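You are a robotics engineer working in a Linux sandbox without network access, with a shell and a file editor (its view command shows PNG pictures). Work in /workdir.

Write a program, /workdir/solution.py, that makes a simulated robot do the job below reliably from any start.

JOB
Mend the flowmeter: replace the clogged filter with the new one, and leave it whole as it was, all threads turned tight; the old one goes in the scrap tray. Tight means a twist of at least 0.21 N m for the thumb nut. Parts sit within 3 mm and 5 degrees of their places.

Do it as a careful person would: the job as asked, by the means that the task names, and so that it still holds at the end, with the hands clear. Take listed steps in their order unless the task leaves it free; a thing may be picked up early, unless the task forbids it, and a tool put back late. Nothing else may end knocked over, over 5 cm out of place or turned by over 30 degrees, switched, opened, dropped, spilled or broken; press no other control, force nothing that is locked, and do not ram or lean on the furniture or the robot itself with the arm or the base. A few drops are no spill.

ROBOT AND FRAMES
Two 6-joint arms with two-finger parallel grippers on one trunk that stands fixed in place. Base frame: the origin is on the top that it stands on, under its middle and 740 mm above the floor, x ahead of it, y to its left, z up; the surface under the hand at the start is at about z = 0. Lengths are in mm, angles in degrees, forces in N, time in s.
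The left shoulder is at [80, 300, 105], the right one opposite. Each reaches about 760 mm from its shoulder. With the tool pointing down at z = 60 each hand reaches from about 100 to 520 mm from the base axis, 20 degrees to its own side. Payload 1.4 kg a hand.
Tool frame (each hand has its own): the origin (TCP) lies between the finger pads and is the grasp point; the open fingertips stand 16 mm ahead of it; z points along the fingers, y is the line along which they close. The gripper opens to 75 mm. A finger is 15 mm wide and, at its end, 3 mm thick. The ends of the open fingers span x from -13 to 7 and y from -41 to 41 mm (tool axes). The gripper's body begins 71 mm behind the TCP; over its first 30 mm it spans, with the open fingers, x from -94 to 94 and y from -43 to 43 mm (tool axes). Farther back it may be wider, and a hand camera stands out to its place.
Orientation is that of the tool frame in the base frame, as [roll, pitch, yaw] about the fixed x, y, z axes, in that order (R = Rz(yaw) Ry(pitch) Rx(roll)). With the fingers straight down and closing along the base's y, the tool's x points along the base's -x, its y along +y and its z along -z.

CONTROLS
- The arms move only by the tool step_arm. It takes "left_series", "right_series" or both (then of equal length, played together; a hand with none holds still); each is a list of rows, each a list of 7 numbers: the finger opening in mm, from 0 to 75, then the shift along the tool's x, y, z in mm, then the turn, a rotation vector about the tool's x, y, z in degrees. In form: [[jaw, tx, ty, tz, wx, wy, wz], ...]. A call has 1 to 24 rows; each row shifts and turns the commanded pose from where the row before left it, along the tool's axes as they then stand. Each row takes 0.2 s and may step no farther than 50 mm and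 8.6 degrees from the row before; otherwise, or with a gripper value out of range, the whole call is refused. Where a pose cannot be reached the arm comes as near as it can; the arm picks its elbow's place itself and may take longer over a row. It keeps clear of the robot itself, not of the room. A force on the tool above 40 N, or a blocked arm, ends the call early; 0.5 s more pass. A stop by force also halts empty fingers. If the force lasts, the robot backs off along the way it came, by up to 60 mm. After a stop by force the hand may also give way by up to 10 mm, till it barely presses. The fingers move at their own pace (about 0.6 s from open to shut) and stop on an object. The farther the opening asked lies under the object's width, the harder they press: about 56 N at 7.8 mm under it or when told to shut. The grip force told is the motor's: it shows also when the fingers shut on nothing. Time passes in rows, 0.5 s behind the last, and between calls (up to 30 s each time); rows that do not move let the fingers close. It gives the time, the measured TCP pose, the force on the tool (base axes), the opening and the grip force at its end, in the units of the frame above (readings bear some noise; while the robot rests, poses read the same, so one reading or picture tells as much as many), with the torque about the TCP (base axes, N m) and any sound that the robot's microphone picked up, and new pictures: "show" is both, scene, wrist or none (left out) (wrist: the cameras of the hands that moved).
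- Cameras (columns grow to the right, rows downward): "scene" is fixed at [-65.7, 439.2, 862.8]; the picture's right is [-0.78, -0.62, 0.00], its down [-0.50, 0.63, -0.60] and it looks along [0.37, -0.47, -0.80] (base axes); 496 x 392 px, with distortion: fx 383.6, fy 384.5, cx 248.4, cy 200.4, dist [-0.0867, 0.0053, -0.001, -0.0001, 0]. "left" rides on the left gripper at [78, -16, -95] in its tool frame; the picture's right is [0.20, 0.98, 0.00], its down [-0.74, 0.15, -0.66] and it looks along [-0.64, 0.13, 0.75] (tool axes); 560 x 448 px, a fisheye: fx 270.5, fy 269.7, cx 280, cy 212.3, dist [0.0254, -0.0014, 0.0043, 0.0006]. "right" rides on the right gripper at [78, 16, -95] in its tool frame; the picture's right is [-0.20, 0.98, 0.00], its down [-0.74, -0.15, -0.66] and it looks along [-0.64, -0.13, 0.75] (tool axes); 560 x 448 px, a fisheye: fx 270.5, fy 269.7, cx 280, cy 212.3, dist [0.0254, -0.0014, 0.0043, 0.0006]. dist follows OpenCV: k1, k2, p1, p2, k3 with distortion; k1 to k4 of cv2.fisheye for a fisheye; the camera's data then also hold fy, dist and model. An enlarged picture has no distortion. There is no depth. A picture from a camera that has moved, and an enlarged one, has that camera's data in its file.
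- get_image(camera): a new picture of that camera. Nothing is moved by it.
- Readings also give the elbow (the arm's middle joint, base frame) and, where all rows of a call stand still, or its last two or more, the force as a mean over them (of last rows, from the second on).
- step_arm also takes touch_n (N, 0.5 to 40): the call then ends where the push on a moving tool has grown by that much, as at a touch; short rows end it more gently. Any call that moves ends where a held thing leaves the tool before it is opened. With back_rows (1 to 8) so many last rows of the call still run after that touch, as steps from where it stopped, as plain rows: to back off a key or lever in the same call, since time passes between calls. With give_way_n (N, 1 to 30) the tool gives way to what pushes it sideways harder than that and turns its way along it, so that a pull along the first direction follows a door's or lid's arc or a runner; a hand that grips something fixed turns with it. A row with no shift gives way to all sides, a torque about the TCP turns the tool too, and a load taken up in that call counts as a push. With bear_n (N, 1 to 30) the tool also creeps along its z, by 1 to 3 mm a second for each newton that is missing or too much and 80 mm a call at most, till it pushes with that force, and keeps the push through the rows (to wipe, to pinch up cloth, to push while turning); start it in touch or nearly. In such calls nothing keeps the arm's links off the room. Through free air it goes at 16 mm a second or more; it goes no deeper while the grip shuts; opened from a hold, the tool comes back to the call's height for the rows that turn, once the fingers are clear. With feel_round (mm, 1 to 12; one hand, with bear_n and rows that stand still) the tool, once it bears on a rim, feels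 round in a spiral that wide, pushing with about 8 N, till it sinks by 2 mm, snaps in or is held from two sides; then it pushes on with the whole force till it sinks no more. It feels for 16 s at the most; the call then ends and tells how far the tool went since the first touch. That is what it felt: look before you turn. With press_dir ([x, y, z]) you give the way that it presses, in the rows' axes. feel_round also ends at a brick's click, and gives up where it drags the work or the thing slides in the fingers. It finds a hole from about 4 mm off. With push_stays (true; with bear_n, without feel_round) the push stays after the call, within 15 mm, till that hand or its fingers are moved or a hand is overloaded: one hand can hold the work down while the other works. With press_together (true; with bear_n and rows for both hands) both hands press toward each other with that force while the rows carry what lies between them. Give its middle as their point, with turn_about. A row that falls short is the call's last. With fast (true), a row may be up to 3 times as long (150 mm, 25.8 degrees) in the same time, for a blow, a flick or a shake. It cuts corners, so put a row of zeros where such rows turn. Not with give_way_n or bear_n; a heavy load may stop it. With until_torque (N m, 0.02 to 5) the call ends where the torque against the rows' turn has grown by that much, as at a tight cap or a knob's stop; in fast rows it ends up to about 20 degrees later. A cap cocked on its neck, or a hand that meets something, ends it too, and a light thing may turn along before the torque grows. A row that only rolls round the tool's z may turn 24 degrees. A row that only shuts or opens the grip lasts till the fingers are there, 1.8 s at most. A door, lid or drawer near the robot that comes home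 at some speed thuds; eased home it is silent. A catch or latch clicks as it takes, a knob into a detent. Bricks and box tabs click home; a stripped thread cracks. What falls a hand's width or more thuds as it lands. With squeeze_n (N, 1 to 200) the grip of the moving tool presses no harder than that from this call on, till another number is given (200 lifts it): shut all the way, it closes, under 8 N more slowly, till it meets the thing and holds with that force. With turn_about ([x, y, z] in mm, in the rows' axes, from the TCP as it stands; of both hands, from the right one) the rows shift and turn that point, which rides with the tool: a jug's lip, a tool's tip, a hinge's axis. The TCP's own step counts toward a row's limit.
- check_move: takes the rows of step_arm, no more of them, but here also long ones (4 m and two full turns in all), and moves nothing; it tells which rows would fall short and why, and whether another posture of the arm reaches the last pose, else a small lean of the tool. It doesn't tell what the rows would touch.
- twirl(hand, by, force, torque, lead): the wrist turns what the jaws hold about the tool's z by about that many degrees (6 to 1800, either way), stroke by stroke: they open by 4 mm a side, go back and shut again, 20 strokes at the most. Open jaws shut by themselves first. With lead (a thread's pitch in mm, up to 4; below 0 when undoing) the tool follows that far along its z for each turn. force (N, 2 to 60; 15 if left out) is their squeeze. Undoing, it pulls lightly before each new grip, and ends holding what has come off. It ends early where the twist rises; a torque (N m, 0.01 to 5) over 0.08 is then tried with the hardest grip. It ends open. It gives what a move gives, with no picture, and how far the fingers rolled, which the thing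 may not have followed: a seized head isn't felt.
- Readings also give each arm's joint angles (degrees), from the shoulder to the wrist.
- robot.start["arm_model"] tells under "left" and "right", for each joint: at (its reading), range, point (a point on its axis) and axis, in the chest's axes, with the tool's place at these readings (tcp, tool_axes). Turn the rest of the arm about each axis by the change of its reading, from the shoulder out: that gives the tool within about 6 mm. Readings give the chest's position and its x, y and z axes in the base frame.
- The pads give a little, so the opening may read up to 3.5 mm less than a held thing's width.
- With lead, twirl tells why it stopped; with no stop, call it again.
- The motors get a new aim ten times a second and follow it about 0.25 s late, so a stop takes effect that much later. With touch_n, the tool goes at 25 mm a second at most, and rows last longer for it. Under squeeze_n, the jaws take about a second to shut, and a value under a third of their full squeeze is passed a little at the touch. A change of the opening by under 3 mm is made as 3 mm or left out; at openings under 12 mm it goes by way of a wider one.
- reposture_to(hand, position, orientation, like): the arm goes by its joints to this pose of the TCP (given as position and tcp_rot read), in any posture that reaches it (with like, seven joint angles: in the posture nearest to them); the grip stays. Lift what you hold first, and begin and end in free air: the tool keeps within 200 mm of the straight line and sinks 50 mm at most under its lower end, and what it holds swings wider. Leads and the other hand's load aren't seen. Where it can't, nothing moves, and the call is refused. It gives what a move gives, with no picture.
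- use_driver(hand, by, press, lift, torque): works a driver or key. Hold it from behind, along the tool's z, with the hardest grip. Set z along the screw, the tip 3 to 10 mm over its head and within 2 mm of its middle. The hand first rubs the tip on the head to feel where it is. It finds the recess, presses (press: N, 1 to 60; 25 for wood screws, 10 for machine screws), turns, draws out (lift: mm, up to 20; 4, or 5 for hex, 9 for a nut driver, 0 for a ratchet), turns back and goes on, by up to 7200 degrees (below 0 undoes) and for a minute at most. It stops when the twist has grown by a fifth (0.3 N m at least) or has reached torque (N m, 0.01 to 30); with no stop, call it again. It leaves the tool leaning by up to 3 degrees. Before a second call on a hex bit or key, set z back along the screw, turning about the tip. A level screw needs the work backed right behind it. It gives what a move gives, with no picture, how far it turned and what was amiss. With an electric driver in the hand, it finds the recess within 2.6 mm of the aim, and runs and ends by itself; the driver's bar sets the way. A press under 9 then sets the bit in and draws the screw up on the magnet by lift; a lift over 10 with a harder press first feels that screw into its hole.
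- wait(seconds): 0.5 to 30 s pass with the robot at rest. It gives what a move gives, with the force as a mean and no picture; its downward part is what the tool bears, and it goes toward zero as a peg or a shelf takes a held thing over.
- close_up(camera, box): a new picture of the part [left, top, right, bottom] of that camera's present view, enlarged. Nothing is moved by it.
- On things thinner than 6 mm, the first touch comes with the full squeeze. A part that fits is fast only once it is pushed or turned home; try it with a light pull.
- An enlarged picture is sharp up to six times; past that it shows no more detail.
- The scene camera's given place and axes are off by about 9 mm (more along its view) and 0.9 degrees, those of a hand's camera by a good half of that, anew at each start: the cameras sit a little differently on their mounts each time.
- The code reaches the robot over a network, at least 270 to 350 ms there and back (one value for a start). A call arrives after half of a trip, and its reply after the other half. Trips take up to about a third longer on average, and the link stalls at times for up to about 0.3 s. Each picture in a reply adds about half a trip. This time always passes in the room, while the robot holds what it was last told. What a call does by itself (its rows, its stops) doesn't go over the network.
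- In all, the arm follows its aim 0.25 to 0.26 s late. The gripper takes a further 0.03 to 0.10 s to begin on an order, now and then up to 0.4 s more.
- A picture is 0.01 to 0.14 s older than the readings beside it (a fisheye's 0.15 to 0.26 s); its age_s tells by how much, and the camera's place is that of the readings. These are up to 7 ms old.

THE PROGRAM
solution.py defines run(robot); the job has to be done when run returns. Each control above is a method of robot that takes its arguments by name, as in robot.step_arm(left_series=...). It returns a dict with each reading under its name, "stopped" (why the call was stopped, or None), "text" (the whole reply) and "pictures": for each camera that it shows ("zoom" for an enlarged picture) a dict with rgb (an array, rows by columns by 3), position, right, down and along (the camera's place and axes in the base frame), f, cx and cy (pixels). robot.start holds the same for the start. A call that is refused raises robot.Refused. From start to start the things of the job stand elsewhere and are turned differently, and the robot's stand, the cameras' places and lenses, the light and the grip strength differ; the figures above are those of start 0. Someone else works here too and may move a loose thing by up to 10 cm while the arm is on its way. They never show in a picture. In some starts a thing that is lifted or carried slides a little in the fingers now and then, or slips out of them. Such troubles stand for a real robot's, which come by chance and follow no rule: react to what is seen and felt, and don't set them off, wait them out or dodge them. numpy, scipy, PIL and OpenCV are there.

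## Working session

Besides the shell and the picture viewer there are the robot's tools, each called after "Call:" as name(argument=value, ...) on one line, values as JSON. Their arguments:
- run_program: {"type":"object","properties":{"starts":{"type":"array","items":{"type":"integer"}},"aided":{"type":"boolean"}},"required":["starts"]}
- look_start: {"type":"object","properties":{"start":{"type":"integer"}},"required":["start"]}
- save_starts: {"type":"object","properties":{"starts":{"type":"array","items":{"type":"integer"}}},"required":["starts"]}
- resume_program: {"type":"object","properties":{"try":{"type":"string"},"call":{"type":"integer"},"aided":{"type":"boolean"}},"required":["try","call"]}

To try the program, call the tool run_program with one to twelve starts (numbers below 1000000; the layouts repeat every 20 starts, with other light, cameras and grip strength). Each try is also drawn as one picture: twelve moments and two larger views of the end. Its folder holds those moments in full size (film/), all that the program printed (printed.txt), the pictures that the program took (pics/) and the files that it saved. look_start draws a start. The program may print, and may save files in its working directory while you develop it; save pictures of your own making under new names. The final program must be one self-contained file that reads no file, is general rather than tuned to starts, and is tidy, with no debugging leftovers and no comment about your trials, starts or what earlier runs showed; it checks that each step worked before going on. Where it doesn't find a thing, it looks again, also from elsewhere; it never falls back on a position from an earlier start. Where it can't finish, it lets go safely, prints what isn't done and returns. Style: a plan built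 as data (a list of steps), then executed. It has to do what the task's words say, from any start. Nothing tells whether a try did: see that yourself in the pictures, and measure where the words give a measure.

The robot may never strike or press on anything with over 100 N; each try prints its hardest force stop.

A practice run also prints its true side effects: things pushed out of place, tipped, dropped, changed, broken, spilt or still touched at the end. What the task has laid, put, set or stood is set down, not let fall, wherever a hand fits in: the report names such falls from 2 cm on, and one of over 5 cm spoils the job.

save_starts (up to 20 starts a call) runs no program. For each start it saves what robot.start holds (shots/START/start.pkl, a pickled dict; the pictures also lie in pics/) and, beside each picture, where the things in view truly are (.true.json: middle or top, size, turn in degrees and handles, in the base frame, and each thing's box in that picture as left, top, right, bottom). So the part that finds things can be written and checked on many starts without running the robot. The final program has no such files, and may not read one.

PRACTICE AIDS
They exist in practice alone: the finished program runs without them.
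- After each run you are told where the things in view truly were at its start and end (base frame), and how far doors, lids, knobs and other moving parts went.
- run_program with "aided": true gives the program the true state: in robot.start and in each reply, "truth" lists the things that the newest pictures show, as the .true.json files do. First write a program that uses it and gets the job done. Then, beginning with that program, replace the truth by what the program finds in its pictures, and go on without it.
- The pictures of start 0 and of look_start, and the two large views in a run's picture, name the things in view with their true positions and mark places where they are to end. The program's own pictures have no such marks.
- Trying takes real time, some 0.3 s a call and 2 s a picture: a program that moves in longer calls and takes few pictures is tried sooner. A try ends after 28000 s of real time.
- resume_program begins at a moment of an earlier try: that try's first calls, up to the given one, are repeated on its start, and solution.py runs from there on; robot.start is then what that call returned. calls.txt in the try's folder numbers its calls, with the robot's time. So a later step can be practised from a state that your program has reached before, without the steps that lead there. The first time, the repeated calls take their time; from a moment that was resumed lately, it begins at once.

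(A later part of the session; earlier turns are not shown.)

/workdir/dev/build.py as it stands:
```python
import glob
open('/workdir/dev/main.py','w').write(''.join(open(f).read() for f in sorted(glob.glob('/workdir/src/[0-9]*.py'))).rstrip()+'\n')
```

```bash
cd /workdir && python3 dev/build.py && wc -l dev/main.py src/*.py && ls && cat dev/sol_go.py dev/sol_inject2.py
```

```text
  1690 dev/main.py
   168 src/1_geometry.py
   371 src/2_vision.py
   141 src/3_models.py
   254 src/4_hand.py
   331 src/5_place.py
   373 src/6_job.py
    52 src/7_plan.py
  3380 total
dev
pics
runs
shots
solution.py
src
src_025
src_032
src_034
src_old
start0
view
import sys; sys.path.insert(0,'/workdir/dev')
from w import *
def run(robot): go(robot)
import sys; sys.path.insert(0,'/workdir/dev')
from w import *
def run(robot):
    inject2(robot,dict(nut=.35,filter=.35,straightener=.35,nozzle=.35),4); go(robot)
```

```bash
cd /workdir && cat src/1_geometry.py src/2_vision.py
```

```text
"""Replaces the clogged filter of the flowmeter.

Lengths are in mm and angles in degrees, except in twists, whose turns are in radians. Poses are
4 x 4 matrices. The world frame stands on the table under the middle of the meter, with x toward
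the outlet. Things are found by fitting the outlines of simple solids to the pictures; the same
fits calibrate each arm against the meter. plan(), at the end, lists the steps.
"""
import re
from dataclasses import dataclass, field, replace
from functools import cache

import cv2
import numpy as np
from scipy.ndimage import binary_closing, distance_transform_edt, gaussian_filter1d, map_coordinates
from scipy.spatial import ConvexHull
from scipy.spatial.transform import Rotation


class Failed(Exception):
    """A step could not be done."""


class OutOfReach(Failed):
    """Neither hand can do what is asked."""


class Lost(Failed):
    """The held part has left the fingers."""


# ---------------------------------------------------------------- geometry

def turn(vector):
    return cv2.Rodrigues(np.asarray(vector, float))[0]


def rx(angle):
    return turn([np.radians(angle), 0, 0])


def ry(angle):
    return turn([0, np.radians(angle), 0])


def rz(angle):
    return turn([0, 0, np.radians(angle)])


def frame(position=(0, 0, 0), axes=np.eye(3)):
    pose = np.eye(4)
    pose[:3, :3], pose[:3, 3] = axes, position
    return pose


def inverse(pose):
    return frame(-pose[:3, :3].T @ pose[:3, 3], pose[:3, :3].T)


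def apply(pose, points):
    return np.asarray(points, float) @ pose[:3, :3].T + pose[:3, 3]


def raised(pose, height):
    return frame([0, 0, height]) @ pose


def twist(vector):
    return frame(vector[:3], turn(vector[3:]))


def untwist(pose):
    return np.r_[pose[:3, 3], Rotation.from_matrix(pose[:3, :3]).as_rotvec()]


def length(vector):
    return np.linalg.norm(vector, axis=-1)


def unit(vector):
    return vector / np.maximum(length(vector), 1e-9)[..., None]


def bearing(vector):
    return np.degrees(np.arctan2(vector[1], vector[0]))


def polar(radius, angle):
    return radius * rz(angle)[:2, 0]


def wrapped(angle, period=360):
    return (angle + period / 2) % period - period / 2


def lean(pose):
    """The angle between a pose's z axis and the vertical."""
    return np.degrees(np.arccos(np.clip(pose[2, 2], -1, 1)))


def level(pose):
    """The pose stood upright."""
    return frame(pose[:3, 3], rz(bearing(pose[:, 0])))


def leaning(pose):
    """The turn that takes the pose stood upright to the pose."""
    return pose[:3, :3] @ level(pose)[:3, :3].T


def spread(mm, degrees):
    """The information matrix of a twist that is known to these standard deviations."""
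    return np.diag(np.r_[np.broadcast_to(mm, 3), np.radians(np.broadcast_to(degrees, 3))] ** -2.0)


def line(start, end, step=10):
    """Poses along the straight way from one pose to another, the first left out."""
    shift, swing = end[:3, 3] - start[:3, 3], untwist(inverse(start) @ end)[3:]
    count = int(max(length(shift) / step, np.degrees(length(swing)) / 8)) + 1
    return [frame(start[:3, 3] + shift * s, start[:3, :3] @ turn(swing * s)) for s in np.arange(1, count + 1) / count]


def reach_pose(tips, heading, tilt, slope=np.eye(3)):
    """The tool with its fingertips at a point, tilted toward a heading from square onto a slope."""
    axes = slope @ rz(heading) @ ry(180 - tilt)
    return frame(np.asarray(tips, float) - axes @ FINGERTIPS, axes)


# ---------------------------------------------------------------- the arms' build

FINGERTIPS = np.array([1.5, 0, 16])
HAND_CAMERA = np.array([78, 0, -95])
FOOT = {"left": np.array([60, 300, 105.0]), "right": np.array([60, -300, 105.0])}
JOINT_LOW = np.array([-148, -88, 40, -88, -88, -118.0])
JOINT_HIGH = np.array([148, 118, 175, 88, 88, 118.0])
UPPER_ARM, FOREARM = 264, np.array([-60, 0, 245])
SHOULDER, WRIST, HAND = 20, 74, np.array([44, 0, 166.3])


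def forward(joints):
    """The tool's pose, from the foot of the arm."""
    axes = rz(joints[0])
    position = axes[:, 0] * SHOULDER
    for angle, link in zip(joints[1:4], ([0, 0, UPPER_ARM], FOREARM, [0, 0, WRIST])):
        axes = axes @ ry(angle)
        position = position + axes @ link
    axes = axes @ rx(joints[4]) @ rz(joints[5])
    return frame(position + axes @ HAND, axes)


def backward(pose):
    """The joint angles for a tool pose from the foot of the arm, or None if it is too far."""
    wrist = apply(pose, -HAND)
    swing = bearing(wrist)
    axes = rz(-swing) @ pose[:3, :3]
    yaw = np.degrees(np.arcsin(np.clip(-axes[1, 2], -1, 1)))
    pitch = np.degrees(np.arctan2(axes[0, 2], axes[2, 2])) % 360
    roll = bearing((ry(pitch) @ rx(yaw)).T @ axes[:, 0])
    x, _, z = rz(-swing) @ wrist - ry(pitch)[:, 2] * WRIST - [SHOULDER, 0, 0]
    forearm = length(FOREARM)
    cosine = (x * x + z * z - UPPER_ARM ** 2 - forearm ** 2) / (2 * UPPER_ARM * forearm)
    if abs(cosine) > 1:
        return None
    bend = np.arccos(cosine)
    shoulder = bearing([z, x]) - bearing([UPPER_ARM + forearm * cosine, forearm * np.sin(bend)])
    elbow = np.degrees(bend) + bearing([FOREARM[2], -FOREARM[0]])
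    return np.array([swing, shoulder, elbow, pitch - shoulder - elbow, yaw, roll])


# ---------------------------------------------------------------- pictures and solids

GREEN, BLUE, METAL, BRASS, YELLOW, TEAL, BLACK, RED, DIRT, UNKNOWN = range(10)
PAINTS = np.array([[100, 165, 130], [80, 130, 200], [185, 182, 186], [185, 155, 70], [225, 195, 65],
                   [45, 115, 115], [52, 52, 50], [170, 62, 52], [100, 82, 60], [128, 128, 128]], float)
HUES = np.array([GREEN, BLUE, METAL, YELLOW, YELLOW, TEAL, DIRT, RED, DIRT, UNKNOWN])  # what each paint passes for
DARK = (BLACK, DIRT)
SHADED = 16  # added to the paint of a wall that is darker than the top beside it


def tint(rgb):
    """Red and blue against green, and brightness, on a log scale."""
    log = np.log(rgb + 14.0)
    return np.stack([log[..., 0] - log[..., 1], log[..., 2] - log[..., 1], log.mean(-1)], -1)


class Picture:
    def __init__(self, data):
        self.rgb = np.asarray(data["rgb"], np.float32)
        self.size = np.array(self.rgb.shape[1::-1])
        self.focal = np.array([data["f"], data.get("fy", data["f"])])
        self.middle = np.array([data["cx"], data["cy"]]) - 0.5
        self.fisheye = data.get("model") == "fisheye"
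        self.dist = np.asarray(data.get("dist", np.zeros(5)), float)
        u, _, v = np.linalg.svd(np.array([data["right"], data["down"], data["along"]]).T)
        self.pose = frame(data["position"], u @ v)

    def project(self, points):
        """The pixels of points in the camera's frame."""
        k = self.dist
        if self.fisheye:
            radius = np.maximum(length(points[..., :2]), 1e-9)
            angle = np.arctan2(radius, points[..., 2])
            bent = angle * np.polyval(np.r_[k[3::-1], 1], np.minimum(angle ** 2, 2))
            plane = points[..., :2] * (bent / radius)[..., None]
        else:
            plane = points[..., :2] / np.maximum(points[..., 2:], 1e-3)
            square = np.minimum((plane ** 2).sum(-1, keepdims=True), 2)
            skew = k[[3, 2]]
            plane = plane * (np.polyval([k[4], k[1], k[0], 1], square) + 2 * (plane @ skew)[..., None]) + square * skew
        return plane * self.focal + self.middle

    def rays(self, pixels):
        """The directions of pixels in the camera's frame."""
        guess = (np.asarray(pixels, float) - self.middle) / self.focal
        for _ in range(6):
            angle = np.maximum(length(guess), 1e-9)[..., None]
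            sides = [guess * np.sin(angle) / angle, np.cos(angle)] if self.fisheye else [guess, np.ones_like(angle)]
            rays = np.concatenate(sides, -1)
            guess = guess + 0.9 * np.clip((pixels - self.project(rays)) / self.focal, -0.3, 0.3)
        return unit(rays)

    def shows(self, pixels, border=3):
        inside = ((pixels > border) & (pixels < self.size - 1 - border)).all(-1)
        return inside & (length((pixels - self.middle) / self.focal) < 1.04) if self.fisheye else inside

    def colours(self, pixels, blur=0):
        """The colours at a two-dimensional array of pixels."""
        rgb = cv2.GaussianBlur(self.rgb, (0, 0), blur) if blur else self.rgb
        return cv2.remap(rgb, pixels.astype(np.float32), None, cv2.INTER_LINEAR, borderMode=cv2.BORDER_REPLICATE)

    def pattern(self, points):
        """The sharpest change of brightness that is typical of rows of points in the camera's frame."""
        light = tint(self.colours(self.project(points)))[..., 2]
        return np.percentile(abs(light[:, 2:] - light[:, :-2]).max(1), 65)

    def hues(self, points):
        """The hue that shows at each of a two-dimensional array of points in the camera's frame."""
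        pixels = self.project(points)
        red, blue, light = np.moveaxis(tint(self.colours(pixels)), -1, 0)
        hue, colour, bright = np.degrees(np.arctan2(blue, red)) % 360, np.hypot(red, blue), light > 4.3
        grey = colour < np.where(bright, 0.14, 0.22)
        rules = [(~self.shows(pixels) | (points[..., 2] < 0.3 * length(points)), UNKNOWN),
                 (grey & bright, METAL), (grey, DIRT), ((hue < 20) | (hue > 328), RED), (hue < 95, UNKNOWN),
                 (hue < 165, BLUE), ((hue < 192) & (colour > 0.5), TEAL), (hue < 250, GREEN),
                 ((hue < 296) & bright & (colour > 0.3), YELLOW)]
        return np.select(*zip(*rules), DIRT)


@dataclass
class Round:
    """An upright cylinder."""
    radius: float
    bottom: float
    top: float
    paint: int
    at: np.ndarray = field(default_factory=lambda: np.zeros(2))
    edges: bool = True
    shaded: bool = False

    @property
    def corners(self):
        return np.array([[*(self.at + polar(radius, angle)), z] for radius in (self.radius / 3, self.radius)
                         for angle in range(0, 360, 30) for z in (self.bottom, self.top)])

    def moved(self, pose):
        x, y, z = apply(pose, [*self.at, 0])
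        return replace(self, at=np.array([x, y]), bottom=self.bottom + z, top=self.top + z)

    def distance(self, points):
        beyond = np.stack([length(points[..., :2] - self.at) - self.radius, points[..., 2] - self.top])
        return np.where((beyond > 0).all(0), np.hypot(*beyond), beyond.max(0))

    def hit(self, eye, rays):
        """How far each ray goes to the surface, and whether it meets a wall there."""
        off = eye[:2] - self.at
        a, b = (rays[:, :2] ** 2).sum(1) + 1e-12, rays[:, :2] @ off
        square = b * b - a * (off @ off - self.radius ** 2)
        root = np.sqrt(np.maximum(square, 0))
        ends = (np.array([[self.bottom], [self.top]]) - eye[2]) / np.where(abs(rays[:, 2]) < 1e-9, 1e-9, rays[:, 2])
        wall, cap = (-b - root) / a, ends.min(0)
        enter, leave = np.maximum(wall, cap), np.minimum((root - b) / a, ends.max(0))
        return np.where((square > 0) & (enter < leave) & (enter > 0), enter, np.inf), wall > cap

    def outline(self, eye, spacing):
        """Points on the edges that face the eye, each with the edge's direction."""
        angles = np.linspace(0, 2 * np.pi, int(np.clip(2 * np.pi * self.radius / spacing, 12, 240)), endpoint=False)
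        out = np.c_[np.cos(angles), np.sin(angles)]
        off, rows = eye[:2] - self.at, []
        for z, open_end in ((self.bottom, eye[2] < self.bottom), (self.top, eye[2] > self.top)):
            rim = np.c_[self.at + self.radius * out, np.full(len(out), z), -out[:, 1], out[:, 0], 0 * angles]
            rows.extend(rim[(out @ off > self.radius) | open_end])
        if length(off) > self.radius:
            side = np.degrees(np.arccos(self.radius / length(off)))
            for angle in (bearing(off) - side, bearing(off) + side):
                foot = self.at + polar(self.radius, angle)
                rows.extend([*foot, z, 0, 0, 1] for z in np.arange(self.bottom + spacing / 2, self.top, spacing))
        return np.reshape(rows, (-1, 6))


class Block:
    """The convex hull of some corners."""

    def __init__(self, corners, paint, edges=True, shaded=False):
        self.corners, self.paint, self.edges, self.shaded = np.array(corners, float), paint, edges, shaded
        hull = ConvexHull(self.corners)
        self.faces, self.walls = hull.equations, hull.equations[:, 2] < 0.9
        self.links = np.array([(i, j, *np.delete(hull.simplices[i], k))
                               for i, around in enumerate(hull.neighbors) for k, j in enumerate(around) if i < j])

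    def moved(self, pose):
        return Block(apply(pose, self.corners), self.paint, self.edges, self.shaded)

    def distance(self, points):
        return (points @ self.faces[:, :3].T + self.faces[:, 3]).max(-1)

    def hit(self, eye, rays):
        slope = rays @ self.faces[:, :3].T
        depth = -(self.faces @ np.r_[eye, 1]) / np.where(abs(slope) < 1e-9, 1e-9, slope)
        entries = np.where(slope <= -1e-9, depth, -np.inf)
        enter, leave = entries.max(1), np.where(slope > -1e-9, depth, np.inf).min(1)
        return np.where((enter < leave) & (enter > 0), enter, np.inf), self.walls[entries.argmax(1)]

    def outline(self, eye, spacing):
        facing, rows = (self.faces @ np.r_[eye, 1] > 0) * (1 + (self.walls & self.shaded)), []
        for _, _, i, j in self.links[facing[self.links[:, 0]] != facing[self.links[:, 1]]]:
            edge = self.corners[j] - self.corners[i]
            steps = np.arange(spacing / 2, length(edge), spacing)
            rows.extend(np.c_[self.corners[i] + np.outer(steps, unit(edge)), np.tile(unit(edge), (len(steps), 1))])
        return np.reshape(rows, (-1, 6))


def cast(bodies, rays):
    """The depth and the paint that each ray meets among (solids, pose in the camera) pairs."""
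    depth, paint = np.full(len(rays), np.inf), np.full(len(rays), GREEN)
    for solids, pose in bodies:
        eye, local = inverse(pose)[:3, 3], rays @ pose[:3, :3]
        for solid in solids:
            reach, wall = solid.hit(eye, local)
            nearer = reach < depth
            depth[nearer], paint[nearer] = reach[nearer], solid.paint + SHADED * (wall[nearer] & solid.shaded)
    return depth, paint


# ---------------------------------------------------------------- fitting outlines

class Outline:
    """The places where a body at a pose should show a change of colour in a picture."""

    def __init__(self, picture, solids, pose, others):
        eye = inverse(pose)[:3, 3]
        spacing = 5 * max(length(eye), 60) / picture.focal[0]
        edges = [(solid.outline(eye, spacing), solid.paint % SHADED) for solid in solids if solid.edges]
        rows = np.vstack([np.c_[edge, np.full(len(edge), paint)] for edge, paint in edges])
        seen = apply(pose, rows[:, :3])
        rows = rows[picture.shows(picture.project(seen), 5) & (seen[:, 2] > 5)]
        points, own = rows[:, :3], rows[:, 6]
        pixels = picture.project(apply(pose, points))
        along = unit(picture.project(apply(pose, points + 0.05 * rows[:, 3:6])) - pixels)
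        normals = along[:, ::-1] * [-1, 1]
        probes = pixels + np.array([-2.5, -0.4, 0, 0.4, 2.5])[:, None, None] * normals
        depth, paint = (a.reshape(5, -1) for a in cast([(solids, pose)] + others, picture.rays(probes.reshape(-1, 2))))
        keep = (depth[2] > length(apply(pose, points)) - 2.5) & (paint != UNKNOWN).all(0) & (paint[1] != paint[3])
        keep &= (paint[[1, 3]] % SHADED == own).any(0)
        for far, near, other in (paint[[0, 1, 3]], paint[[4, 3, 1]]):
            keep &= (far == near) | ((near == other + SHADED) & (far == BLUE))
        self.picture, self.pose = picture, pose
        self.points, self.pixels, self.normals = points[keep], pixels[keep], normals[keep]
        self.before, self.after = paint[1][keep], paint[3][keep]

    def score(self, change):
        """How well the changes of tint in each row fit the edge of that row."""
        before, after = self.before % SHADED, self.after % SHADED
        wanted = tint(PAINTS[after]) - tint(PAINTS[before])
        wanted[:, 2] *= np.isin(before, DARK) | np.isin(after, DARK)
        wanted[:, 2] += 0.45 * (before == after) * np.sign(self.before - self.after)
        match = (change * wanted[:, None]).sum(-1) / (wanted ** 2).sum(-1)[:, None]
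        stray = length((change - match[..., None] * wanted[:, None])[..., :2]) / length(wanted)[:, None]
        return np.clip(match - 0.3 * stray, -0.15, 1) + 0.5 * np.tanh(length(change) / 0.3)

    def errors(self, reach):
        """How many pixels off each edge is seen, and whether it is seen at all."""
        offsets = np.arange(-reach - 4, reach + 4.01, 0.5)
        pixels = self.pixels[:, None] + offsets[:, None] * self.normals[:, None]
        along = (self.normals[:, ::-1] * [1, -1])[:, None]
        colours = np.mean([self.picture.colours(pixels + k * along) for k in (-1.5, -0.5, 0.5, 1.5)], 0)
        score = self.score(7.5 * gaussian_filter1d(tint(colours), 2.4, axis=1, order=1, mode="nearest"))
        score *= self.picture.shows(pixels, 1)
        score = score * ((score >= np.roll(score, 1, 1)) & (score >= np.roll(score, -1, 1)) & (abs(offsets) <= reach))
        best = np.argmax(score * np.exp(-(offsets / reach) ** 2), 1)
        rows = np.arange(len(best))
        window = colours[rows[:, None], np.clip(best[:, None] + np.arange(-6, 7), 0, len(offsets) - 1)]
        first = window[:, :3].mean(1, keepdims=True)
        step = window[:, -3:].mean(1, keepdims=True) - first
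        level = ((window - first) * step).sum(-1) / ((step ** 2).sum(-1) + 1e-6)
        return offsets[best] + 0.5 * (0.5 - np.clip(level[:, 2:-2], -0.2, 1.2)).sum(1), score[rows, best] > 0.25

    def best_shift(self, reach):
        """The pose, shifted across the picture and in depth, that puts most of the outline on fitting edges."""
        steps = np.mgrid[-1:1:29j, -1:1:29j, -0.5:0.5:3j].reshape(3, -1).T
        steps, middle, blur = steps[length(steps) <= 1], self.pixels.mean(0), 1 + reach / 25
        shifts, scales = reach * steps[:, :2], 1 + reach * steps[:, 2:] / self.picture.focal[0]
        pixels, across = middle + shifts + scales * (self.pixels - middle)[:, None], 1.3 * blur * self.normals[:, None]
        change = tint(self.picture.colours(pixels + across, blur)) - tint(self.picture.colours(pixels - across, blur))
        votes = (np.clip(self.score(1.25 * change) - 0.2, 0, 0.9) * self.picture.shows(pixels, 1)).sum(0)
        best = np.argmax(votes * (1 - 0.25 * length(steps) ** 2))
        rays, centre = self.picture.rays(np.array([middle, middle + shifts[best]])), apply(self.pose, self.points.mean(0))
        return frame(axes=turn(np.cross(*rays))) @ frame(centre / scales[best] - centre) @ self.pose

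    def slopes(self):
        """How each edge moves across itself with a twist of the body."""
        steps = np.diag([1e-2] * 3 + [1e-4] * 3)
        moved = [self.picture.project(apply(self.pose @ twist(step), self.points)) for step in steps]
        return ((np.array(moved) - self.pixels) * self.normals).sum(-1).T / steps.diagonal()


@dataclass
class Fit:
    pose: np.ndarray
    information: np.ndarray = None
    share: float = 0.0  # of the outline that lies on edges of the picture
    count: int = 0

    @property
    def merit(self):
        return self.share * self.count


def fit(picture, solids, guess, others, known, search):
    """Fits a body's pose in the camera, starting from a guess that is up to `search` pixels off."""
    def refined(pose, reaches):
        for reach in reaches:
            outline = Outline(picture, solids, pose, others)
            if len(outline.points) < 12:
                return Fit(guess)
            (errors, seen), slopes = outline.errors(reach), outline.slopes()
            so_far, step = untwist(inverse(guess) @ pose), np.zeros(6)
            for width in reach / np.array([2, 3, 4, 4]):
                weights = seen / (1 + ((errors - slopes @ step) / width) ** 2) ** 2 / (1.2 if reach > 3 else 0.8) ** 2
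                information = slopes.T @ (slopes * weights[:, None])
                step = np.linalg.solve(information + known, slopes.T @ (weights * errors) - known @ so_far)
            pose = pose @ twist(step)
        good = seen & (abs(errors - slopes @ step) < np.sqrt(max(picture.focal[0] / 270, 1)))
        return Fit(pose, information, good.mean(), good.sum())

    starts, first = [guess], Outline(picture, solids, guess, others)
    if len(first.points) >= 12 and search > 6:
        starts.append(first.best_shift(search))
    reaches = [reach for reach in (12, 8) if reach < 0.6 * search] + [5, 4, 3, 2.5]
    return max((refined(start, reaches) for start in starts), key=lambda found: found.merit)


def best_fit(picture, solids, guesses, *arguments):
    return max((fit(picture, solids, guess, *arguments) for guess in guesses), key=lambda found: found.merit)


def fit_fallen(picture, solids, guess, others, period):
    """Fits a body that may have come to lean on something: first its round middle, then the rest."""
    top = max(solid.corners[:, 2].max() for solid in solids)
    leans = [np.eye(3)] + [turn([*polar(0.3, angle), 0]) for angle in range(0, 360, 60)]
    guesses = (guess @ frame([0, 0, top + rise], axes) @ frame([0, 0, -top])
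               for rise in np.arange(-0.2 * top, 0.4 * top, 20) for axes in leans)
    middle = best_fit(picture, solids[:2], guesses, others, spread(15, [10, 10, 1]), 60).pose
    guesses = (middle @ frame(axes=rz(yaw)) for yaw in np.arange(-period / 2, period / 2 + 1, 6))
    return best_fit(picture, solids, guesses, others, spread(4, [4, 4, 6]), 6)


# ---------------------------------------------------------------- searching the table

CELL = 5
GRID = np.mgrid[-650:651:CELL, -650:651:CELL].transpose(1, 2, 0).astype(float)
TABLE = np.pad(GRID, ((0, 0), (0, 0), (0, 1)))


def from_above(solids, places=GRID):
    """The height and the paint of what is uppermost at each place."""
    eye = 1e5
    rays = unit(np.c_[places.reshape(-1, 2), np.full(places.size // 2, -eye)])
    depth, paint = cast([(solids, frame([0, 0, -eye]))], rays)
    return np.maximum(eye + depth * rays[:, 2], 0).reshape(places.shape[:-1]), (paint % SHADED).reshape(places.shape[:-1])


def likely_poses(picture, view, solids, yaws, ground=(), odds=1):
    """The poses, best first, at which a standing body would show its colours amid those of the ground."""
    @cache
    def hues(height):
        return picture.hues(apply(view, np.dstack([GRID, floor + height])))

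    def count(mask, seen):
        return cv2.filter2D(np.float32(seen), -1, np.float32(mask), borderType=cv2.BORDER_CONSTANT)

    floor, backdrop = from_above(ground)
    reach = int(max(length(solid.corners[:, :2]).max() for solid in solids) / CELL) + 5
    middle, scores = slice(len(GRID) // 2 - reach, len(GRID) // 2 + reach + 1), []
    for yaw in yaws:
        height, paint = from_above([solid.moved(frame(axes=rz(yaw))) for solid in solids], GRID[middle, middle])
        height = np.round(height / 12) * 12
        around = cv2.dilate(np.uint8(paint != GREEN), np.ones((7, 7))) & (paint == GREEN)
        score = count(around, (hues(0) == HUES[backdrop]) | (hues(height.max()) == HUES[backdrop])) / around.sum()
        for own in set(paint.ravel()) - {GREEN, UNKNOWN}:
            mask = paint == own
            score *= sum(count(mask & (height == z), hues(z) == HUES[own]) for z in set(height[mask])) / mask.sum()
        scores.append(score * odds)
    best, poses = np.max(scores, 0), []
    while best.max() > max(0.08, np.max(scores) / 3) and len(poses) < 3:
        cell = np.unravel_index(best.argmax(), best.shape)
        poses.append(frame([*GRID[cell], floor[cell]], rz(yaws[np.argmax([score[cell] for score in scores])])))
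        best[length(GRID - GRID[cell]) < reach * CELL] = 0
    return poses


class Camera:
    """A camera that stands still."""

    def __init__(self, robot, name):
        self.robot, self.name = robot, name
        self.lens = Picture(robot.start["pictures"][name])
        self.mount = inverse(self.lens.pose)

    @property
    def view(self):
        """The world in the camera's frame."""
        return self.mount

    def riders(self, *but):
        """The bodies that move with the camera."""
        return []

    def picture(self, around=None, radius=0):
        """The whole view, or a close-up of a ball round a point of the world."""
        if around is None:
            return Picture(self.robot.get_image(camera=self.name)["pictures"][self.name])
        point = apply(self.view, around)
        half = np.clip(radius * self.lens.focal[0] / length(point), 30, 170)
        middle = np.clip(self.lens.project(point), half, self.lens.size - half)
        return self.close_up([*(middle - half), *(middle + half)])

    def close_up(self, corners):
        return Picture(self.robot.close_up(camera=self.name, box=[int(v) for v in corners])["pictures"]["zoom"])
```

```bash
cd /workdir && cat src/3_models.py src/4_hand.py
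```

```text
# ---------------------------------------------------------------- shapes of things

def box(xs, ys, zs):
    return [(x, y, z) for x in xs for y in ys for z in zs]


# Cross-sections of a finger from tip to root, with y counted from the face of its pad.
FINGER = np.array([[(7, 0, 16), (7, 2.72, 16), (-5.6, 2.45, 16), (-5.6, 0, 16)],
                   [(7.1, 0, -11.2), (7.1, 7.5, -11.2), (-28.8, 4.5, -11.2), (-28.8, 0.75, -11.2)],
                   [(7.3, 3, -54), (7.3, 25.1, -54), (-65.2, 15, -54), (-65.2, 1.9, -54)]])


def hand_solids(gap):
    fingers = [Block((FINGER[k:k + 2].reshape(-1, 3) + [0, gap / 2 + 0.16, 0]) * [1, side, 1], BLACK)
               for side in (-1, 1) for k in (0, 1)]
    return fingers + [Block(box((-94, 10), (-75, 75), (-52, -95)), UNKNOWN, edges=False)]


def hand_points(gap):
    """Points on the fingers, the gripper's body and its camera, for checking clearance."""
    sections = np.vstack([np.linspace(FINGER[0], FINGER[1], 7), np.linspace(FINGER[1], FINGER[2], 8)[1:]])
    blade = np.linspace(sections, np.roll(sections, 1, 1), 4, endpoint=False).reshape(-1, 3)
    finger = np.vstack([blade, box((-94, -84, -74), (0, 11, 22), [-52])]) + [0, gap / 2, 0]
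    body = box(np.linspace(-94, 10, 8), np.linspace(-43, 43, 7), [-71]) + box([-94], (-15, 0, 15), [-52])
    camera = box(np.linspace(10, 70, 4), (-20, 0, 20), [-90]) + box((62, 78, 94), (-32, -11, 11, 32), (-80, -110))
    return np.vstack([finger, finger * [1, -1, 1], body, camera])


STUD_ANGLES = (0, 120, 240)
STUDS = [polar(68, angle) for angle in STUD_ANGLES]
DISC_TOP, LUG_TOP, STUD_TOP = 56, 62, 84.5
PITCH, THREAD_TOP = 1.25, 70
BODY = [Block([(sx * x, sy * y, z) for sx in (-1, 1) for sy in (-1, 1)
               for x, y, z in ((90.6, 90.6, 0), (95, 90.6, 4.4), (90.6, 95, 4.4),
                               (95, 90.6, 45.6), (90.6, 95, 45.6), (90.6, 90.6, 50))], BLUE),
        Round(89.85, 50, DISC_TOP, METAL, shaded=True),
        Block(box((-18, 18), (-122, 122), (0, 5)), UNKNOWN, edges=False),
        Block(box((90, 130), (-18, 18), (6, 44)), UNKNOWN, edges=False),
        Block(box((-95.5, -90), (-80, 80), (11, 36)), UNKNOWN, edges=False)]
BODY += [Round(4, DISC_TOP, STUD_TOP, UNKNOWN, stud, edges=False) for stud in STUDS]
NUT = [Round(14, 5, 15.8, BRASS), Round(9, 0, 5, BRASS)]
NOZZLE = [Round(29, 0, 74, METAL, shaded=True), Round(25, 70, 74.02, METAL + SHADED)]
NOZZLE += [Round(14, 0, 6, METAL, stud, shaded=True) for stud in STUDS]
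NOZZLE += [Block(box((25, 60), (-11.2, 11.2), (0, 6)), METAL, shaded=True).moved(frame(axes=rz(angle)))
           for angle in STUD_ANGLES]
STRAIGHTENER = [Round(24, 4, 34, TEAL, shaded=True), Round(20.3, 30, 34.02, METAL)]
NEW_FILTER = [Round(24, 0.6, 27.2, YELLOW, shaded=True)]
OLD_FILTER = [Round(24, 22, 27.2, DIRT, shaded=True), Round(23.5, 0.6, 22, BLACK)]
TRAY_FLOOR = 4
TRAY = [Block(box((-74, 74), (-59, 59), (0, TRAY_FLOOR)), RED)]
TRAY += [Block([(out - dx, end * (along - dy), z) for end in (-1, 1)
                for dx, dy, z in ((0, 5, 40), (5, 0, 40), (9, 0, 40), (7, 7, 0), (10, 7, 0))], RED).moved(frame(axes=rz(angle)))
         for out, along, angle in ((81, 66, 0), (66, 81, 90), (81, 66, 180), (66, 81, 270))]
POSTS = [Round(42, 0, 150, UNKNOWN, foot[:2], edges=False) for foot in FOOT.values()]
POSTS += [Round(55, 0, 700, UNKNOWN, edges=False)]


UPRIGHT, LYING, INVERTED = 0, 90, 180  # a lying part has its foot toward x


def tumbled(shape, posture):
    """The solids of a round part in a posture."""
    if posture == UPRIGHT:
        return shape
    height, radius = max(solid.top for solid in shape), shape[0].radius
    if posture == INVERTED:
        return [replace(solid, bottom=height - solid.top, top=height - solid.bottom) for solid in shape]
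    return [Block([(height / 2 - z, *(polar(solid.radius, angle) + [0, radius])) for angle in range(0, 360, 15)
                   for z in (solid.bottom, solid.top)], solid.paint) for solid in shape]


@dataclass(eq=False)
class Part:
    """A thing on the table. Its frame lies under its middle; its first solid is the one to grip."""
    name: str
    shape: list  # its solids when it stands upright
    pose: np.ndarray = None
    fixed: bool = False  # it sits fast in its place in the meter
    period: float = 0  # of its symmetry, if it is not round
    seat: tuple = None  # where it comes to rest when it is let down into the meter
    bay: np.ndarray = None  # the pose in which it waits while the meter is open
    entry: float = 0  # the height over its seat from which it is guided
    keep_yaw: bool = False
    waist: float = 0  # the height of the fingertips that grip it standing
    squeeze: float = 20
    face: tuple = None  # two radii, and the posture in which its top is plain between them
    unsure: bool = False  # it may have tumbled, or lean on something
    fallen: bool = False  # it has not been set down where it is

    def __post_init__(self):
        self.assume(UPRIGHT)

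    def assume(self, posture):
        self.posture, self.solids = posture, tumbled(self.shape, posture)
        self.points = np.vstack([solid.corners for solid in self.solids])
        self.height, self.radius = self.points[:, 2].max(), length(self.points[:, :2]).max()

    @property
    def width(self):
        return 2 * self.shape[0].radius

    @property
    def gap(self):
        return min(self.width + 12, 75)

    @property
    def grip_height(self):
        return self.width / 2 - 4 if self.posture == LYING else self.waist

    @property
    def over_seat(self):
        return length(self.pose[:2, 3] - self.seat[:2]) < 6

    @property
    def leans(self):
        return lean(self.pose) > 4

    @property
    def postures(self):
        """The postures in which it may be found standing."""
        return (UPRIGHT, INVERTED) if self.unsure and not self.period else (self.posture,)

    def placed(self):
        return [solid.moved(self.pose) for solid in self.solids]

    def judge_face(self, picture, pose):
        """Tells from its upper face which way up the standing part is, given its pose in the camera."""
        (*radii, plain), top = self.face, self.solids[0].top
        spokes = [[(*polar(radius, angle), top) for radius in np.arange(*radii, 0.5)] for angle in range(0, 360, 10)]
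        self.assume(plain if picture.pattern(apply(pose, spokes)) < 0.125 else INVERTED - plain)
        self.pose = self.pose @ frame([0, 0, top - self.solids[0].top])

    def is_at(self, place, within=2.5):
        return max(length(self.pose[:2, 3] - place[:2]), abs(self.pose[2, 3] - place[2])) < within and not self.leans


def clearance(points, solids):
    """The least distance of points (of each set of them, if there are several) from solids and the table."""
    return np.min([points[..., 2]] + [solid.distance(points) for solid in solids], 0).min(-1)


# ---------------------------------------------------------------- one arm

EASINGS = sorted(((angle, yaw) for angle in range(-40, 62, 2) for yaw in (0, -4, 4, -10, 10, -20, 20, -40, 40)),
                 key=lambda easing: abs(easing[0]) + 2 * abs(easing[1]))
SLIPPED = "left the tool"  # how the robot words a stop for a slip


class Hand(Camera):
    """Moves one arm in the world frame and keeps learning how far its readings are off.

    The errors are the zero of each joint (6), a twist of the tool (6), a twist of the foot (6)
    and the sag of three links. A Kalman filter updates them from each look at the meter.
    """

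    def __init__(self, robot, side):
        super().__init__(robot, side)
        self.side, self.reply = side, robot.start
        self.anchor = frame(FOOT[side])
        self.errors = np.zeros(21)
        self.errors[[6, 8]] = -1.5
        self.doubt = np.diag(np.r_[np.radians([1, 1, 1.2, 3, 3, 2]), 1.2, 1, 1.5, np.radians([0.3, 0.3, 0.6]),
                                   18, 18, 8, np.radians([0.8, 0.8, 2.5, 0.3, 0.3, 0.3])] ** 2)
        self.mount = self.mount @ self.reading  # the tool in the camera's frame
        self.command = self.angles
        self.lag = np.zeros(6)  # of the joints behind their command
        self.jaw = 75
        self.held, self.hold, self.origin = None, None, None  # a part, its pose in the tool, and where it was taken
        self.calibrated, self.settled = False, True
        self.snags = []  # poses in which it was stopped

    def sense(self, name):
        return self.reply[f"{self.side}_{name}"]

    @property
    def reading(self):
        return frame(self.sense("position"), Rotation.from_euler("xyz", self.sense("tcp_rot"), True).as_matrix())

    @property
    def angles(self):
        return backward(frame(-FOOT[self.side]) @ self.reading)

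    @property
    def pose(self):
        return self.model(self.angles)

    @property
    def aim(self):
        """The pose that the tool would come to if nothing held it back."""
        return self.model(self.command - self.lag)

    @property
    def foot(self):
        return self.anchor @ twist(self.errors[12:18])

    @staticmethod
    def offsets(angles, errors):
        sag = errors[18:] * np.sin(np.radians(np.cumsum(angles[1:4])))
        return np.degrees(errors[:6] + np.r_[0, sag, 0, 0])

    def model(self, angles, errors=None):
        errors = self.errors if errors is None else errors
        return self.anchor @ twist(errors[12:18]) @ forward(angles + self.offsets(angles, errors)) @ twist(errors[6:12])

    def solve(self, pose):
        """The joint readings at which the tool truly has a pose."""
        angles = backward(inverse(self.foot) @ pose @ inverse(twist(self.errors[6:12])))
        return None if angles is None else angles - self.offsets(angles - np.degrees(self.errors[:6]), self.errors)

    def margin(self, pose):
        """How far a pose is from the joints' limits and from bringing the camera onto the arm."""
        angles = self.solve(pose)
        if angles is None:
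            return -99
        camera = rz(-angles[0]) @ apply(forward(angles), HAND_CAMERA)
        upper_arm = ry(-angles[1]) @ (camera - [SHOULDER, 0, 0])
        gaps = np.array([length(camera - [0, 0, min(camera[2], -30)]) - 110,
                         length(upper_arm - [0, 0, np.clip(upper_arm[2], 0, UPPER_ARM)]) - 68])
        true = angles + self.offsets(angles, self.errors)
        return min(*(np.minimum(angles, true + 2) - JOINT_LOW), *(JOINT_HIGH - np.maximum(angles, true - 2)), *(gaps / 3))

    def heading_to(self, point):
        return bearing(np.asarray(point)[:2] - self.foot[:2, 3])

    def eased(self, pose):
        """The pose, leaned and turned about the fingertips no more than the arm needs to reach it."""
        tips = apply(pose, FINGERTIPS)
        axis = np.r_[polar(1, self.heading_to(tips) - 90), 0]
        for angle, yaw in EASINGS:
            leaned = frame(tips, turn(axis * np.radians(angle)) @ rz(yaw)) @ frame(-tips) @ pose
            if self.margin(leaned) > 2:
                return leaned
        raise Failed(f"a pose is out of the {self.side} arm's reach")

    def way(self, start, end):
        """Poses from one to another: the wrist turns evenly, the fingertips go straight but keep off the foot."""
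        foot, ends = self.foot, [self.solve(pose) for pose in (start, end)]
        tips = [apply(inverse(foot) @ pose, FINGERTIPS) for pose in (start, end)]
        first, last = (np.array([length(tip[:2]), bearing(tip), tip[2]]) for tip in tips)
        half, poses = np.radians(last[1] - first[1]) / 2, []
        for s in np.linspace(0, 1, int(abs(ends[1] - ends[0]).max() / 2.5) + 2):
            radius, heading, height = first + s * (last - first)
            radius = max(radius * np.cos(half) / max(np.cos((2 * s - 1) * half), 1e-3), min(radius, 240))
            even = inverse(foot) @ self.model(ends[0] + s * (ends[1] - ends[0]))
            tip = apply(even, FINGERTIPS)
            pose = frame([*polar(radius, heading), height], rz(heading - bearing(tip))) @ frame(-tip) @ even
            poses.append(self.eased(foot @ pose))
        return poses

    # -- motion

    def series(self, steps):
        """The robot's rows for (jaw, joint readings) steps."""
        way = [forward(joints) for joints in (self.command, *(angles + self.lag for _, angles in steps))]
        moves = [untwist(inverse(a) @ b) for a, b in zip(way, way[1:])]
        rows = [np.r_[jaw, move[:3], np.degrees(move[3:])].round(4).tolist() for (jaw, _), move in zip(steps, moves)]
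        return {f"{self.side}_series": rows}

    def allows(self, poses):
        """Asks the robot whether its own body leaves room along some poses. The way to the first is not judged."""
        way = [self.solve(poses[int(k)]) for k in np.linspace(0, len(poses) - 1, 10)]
        if any(angles is None for angles in way):
            return False
        steps = [(self.jaw, angles) for angles in (*np.linspace(self.command - self.lag, way[0], 16)[1:-1], *way)]
        last_short = re.search(r"fall short: row (\d+, )*(\d+)", self.robot.check_move(**self.series(steps))["text"])
        return not last_short or int(last_short[2]) <= len(steps) - len(way)

    def shuns(self, poses):
        """Whether it has been stopped before in a pose like one of these."""
        offsets = (untwist(inverse(snag) @ pose) for snag in self.snags for pose in poses)
        return any(length(offset[:3]) < 80 and np.degrees(length(offset[3:])) < 20 for offset in offsets)

    def play(self, steps, learn=0.0, **options):
        """Runs (jaw, joint readings) steps. Returns why they were stopped, if they were."""
        for first in range(0, len(steps), 24):
            self.reply = self.robot.step_arm(**self.series(steps[first:first + 24]), **options)
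            self.jaw, angles = steps[first:first + 24][-1]
            self.command, self.settled = angles + self.lag, False
            if self.reply["stopped"] or "out of reach" in self.reply["text"]:
                self.command, self.lag = self.angles, np.zeros(6)
                return self.reply["stopped"] or "out of reach"
        self.lag = np.clip(self.lag + learn * (self.command - self.angles - self.lag), -4, 4)
        return None

    def rows(self, poses, jaw, step=30, swing=7.5, start=None):
        """Steps through some poses, none longer than `step` mm and `swing` degrees."""
        steps, last = [], self.command - self.lag if start is None else start
        for pose in poses:
            angles = self.solve(pose)
            if angles is None:
                raise Failed(f"a pose is out of the {self.side} arm's reach")
            way = [forward(between) for between in np.linspace(last, angles, 7)]
            pieces = np.array([untwist(inverse(a) @ b) for a, b in zip(way, way[1:])])
            count = int(6 * max(length(pieces[:, :3]).max() / step, np.degrees(length(pieces[:, 3:]).max()) / swing)) + 1
            steps += [(jaw, between) for between in np.linspace(last, angles, count + 1)[1:]]
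            last = angles
        return steps

    def run(self, steps, learn=0.0, **options):
        stopped = self.play(steps, learn, **options)
        if self.held and (SLIPPED in str(stopped) or self.sense("finger_gap") < self.held.width - 6):
            raise Lost(f"the {self.held.name} slipped from the fingers")
        if stopped:
            self.snags.append(self.pose)
            raise Failed(f"the {self.side} arm was stopped: {stopped}")

    def move(self, poses, step=30, learn=0.5):
        self.run(self.rows(poses, self.jaw, step), learn)

    def slide(self, pose, step=10, learn=0.0):
        self.move(line(self.aim, pose, step), step + 1, learn)

    def rise(self, height):
        self.move([self.eased(pose) for pose in line(self.aim, raised(self.aim, height), 15)], learn=0.7)

    def strays(self, pose, sideways, upward):
        offset = self.pose[:3, 3] - pose[:3, 3]
        return length(offset[:2]) > sideways or abs(offset[2]) > upward

    def home_in(self, pose, *tolerances):
        for _ in range(3):
            if self.strays(pose, *tolerances):
                self.slide(pose, learn=0.6)

    def ease_down(self, pose, up=np.array([0, 0, 1])):
        """Comes down onto a pose in short steps, learning on the way how friction holds the joints back."""
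        self.home_in(self.eased(frame(up * ((self.aim - pose)[:3, 3] @ up)) @ pose), 3.5, 7)
        for height in (7, 3.5, 0):
            self.slide(frame(up * height) @ pose, learn=0.7)
            if self.strays(frame(up * height) @ pose, 12, 12):
                break
        else:
            self.home_in(pose, 0.8, 1.5)
        if self.strays(pose, 3, 5):
            self.snags.append(self.pose)
            raise Failed(f"the {self.side} hand is held back")

    def grip(self, jaw, squeeze=200):
        self.run([(jaw, self.command - self.lag)], squeeze_n=squeeze)

    def synchronise(self):
        """Gives the arm an absolute command, so that later rows start from a known one."""
        command = self.command - self.lag
        pose = frame(FOOT[self.side]) @ forward(command)
        self.reply = self.robot.reposture_to(
            hand=self.side, position=pose[:3, 3].tolist(), like=self.sense("joint angles"),
            orientation=Rotation.from_matrix(pose[:3, :3]).as_euler("xyz", True).tolist())
        self.command, self.lag, self.settled = command, np.clip(command - self.angles, -4, 4), False

    # -- its camera

    @property
    def view(self):
        return self.mount @ inverse(self.pose)

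    def picture(self, around=None, radius=0):
        if not self.settled:
            self.reply, self.settled = self.robot.wait(seconds=0.6), True
        return super().picture(around, radius)

    def riders(self, *but):
        load = [(self.held.solids, self.mount @ self.hold)] if self.held and self.held not in but else []
        return [(hand_solids(self.sense("finger_gap")), self.mount)] + load

    def calibrate_mount(self):
        """Finds the camera's true place on the gripper from the outline of the open fingers."""
        picture = self.close_up([130, 110, 430, 370])
        fingers = hand_solids(self.sense("finger_gap"))
        rough = fit(picture, fingers, self.mount, [], spread(6, 3), 45)
        found = Fit(frame(rough.pose[:3, 3], self.mount[:3, :3]))
        for search in (12, 4):
            found = fit(picture, fingers, found.pose, [], spread(6, 0.3), search)
        if found.share > 0.6:
            self.mount = found.pose
        return found.share > 0.6

    def slopes(self, errors):
        """How the world, as the camera sees it, twists with each error."""
        angles = self.angles
        back = inverse(self.model(angles, errors))
        return np.stack([untwist(self.model(angles, errors + d) @ back) / -1e-5 for d in np.eye(21) * 1e-5], 1)

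    def correct(self, found):
        """Takes in a fit of the meter."""
        trust = np.linalg.inv(np.linalg.inv(found.information / 4 + spread(100, 30)) + np.linalg.inv(spread(0.15, 0.05)))
        self.doubt[6:12, 6:12] += np.linalg.inv(spread(0.2, 0.04))
        known, errors = np.linalg.inv(self.doubt), self.errors.copy()
        for _ in range(3):
            slopes = self.slopes(errors)
            off = untwist(self.model(self.angles, errors) @ inverse(self.mount) @ found.pose)
            self.doubt = np.linalg.inv(slopes.T @ trust @ slopes + known)
            errors += self.doubt @ (slopes.T @ trust @ off - known @ (errors - self.errors))
        self.errors = errors
```

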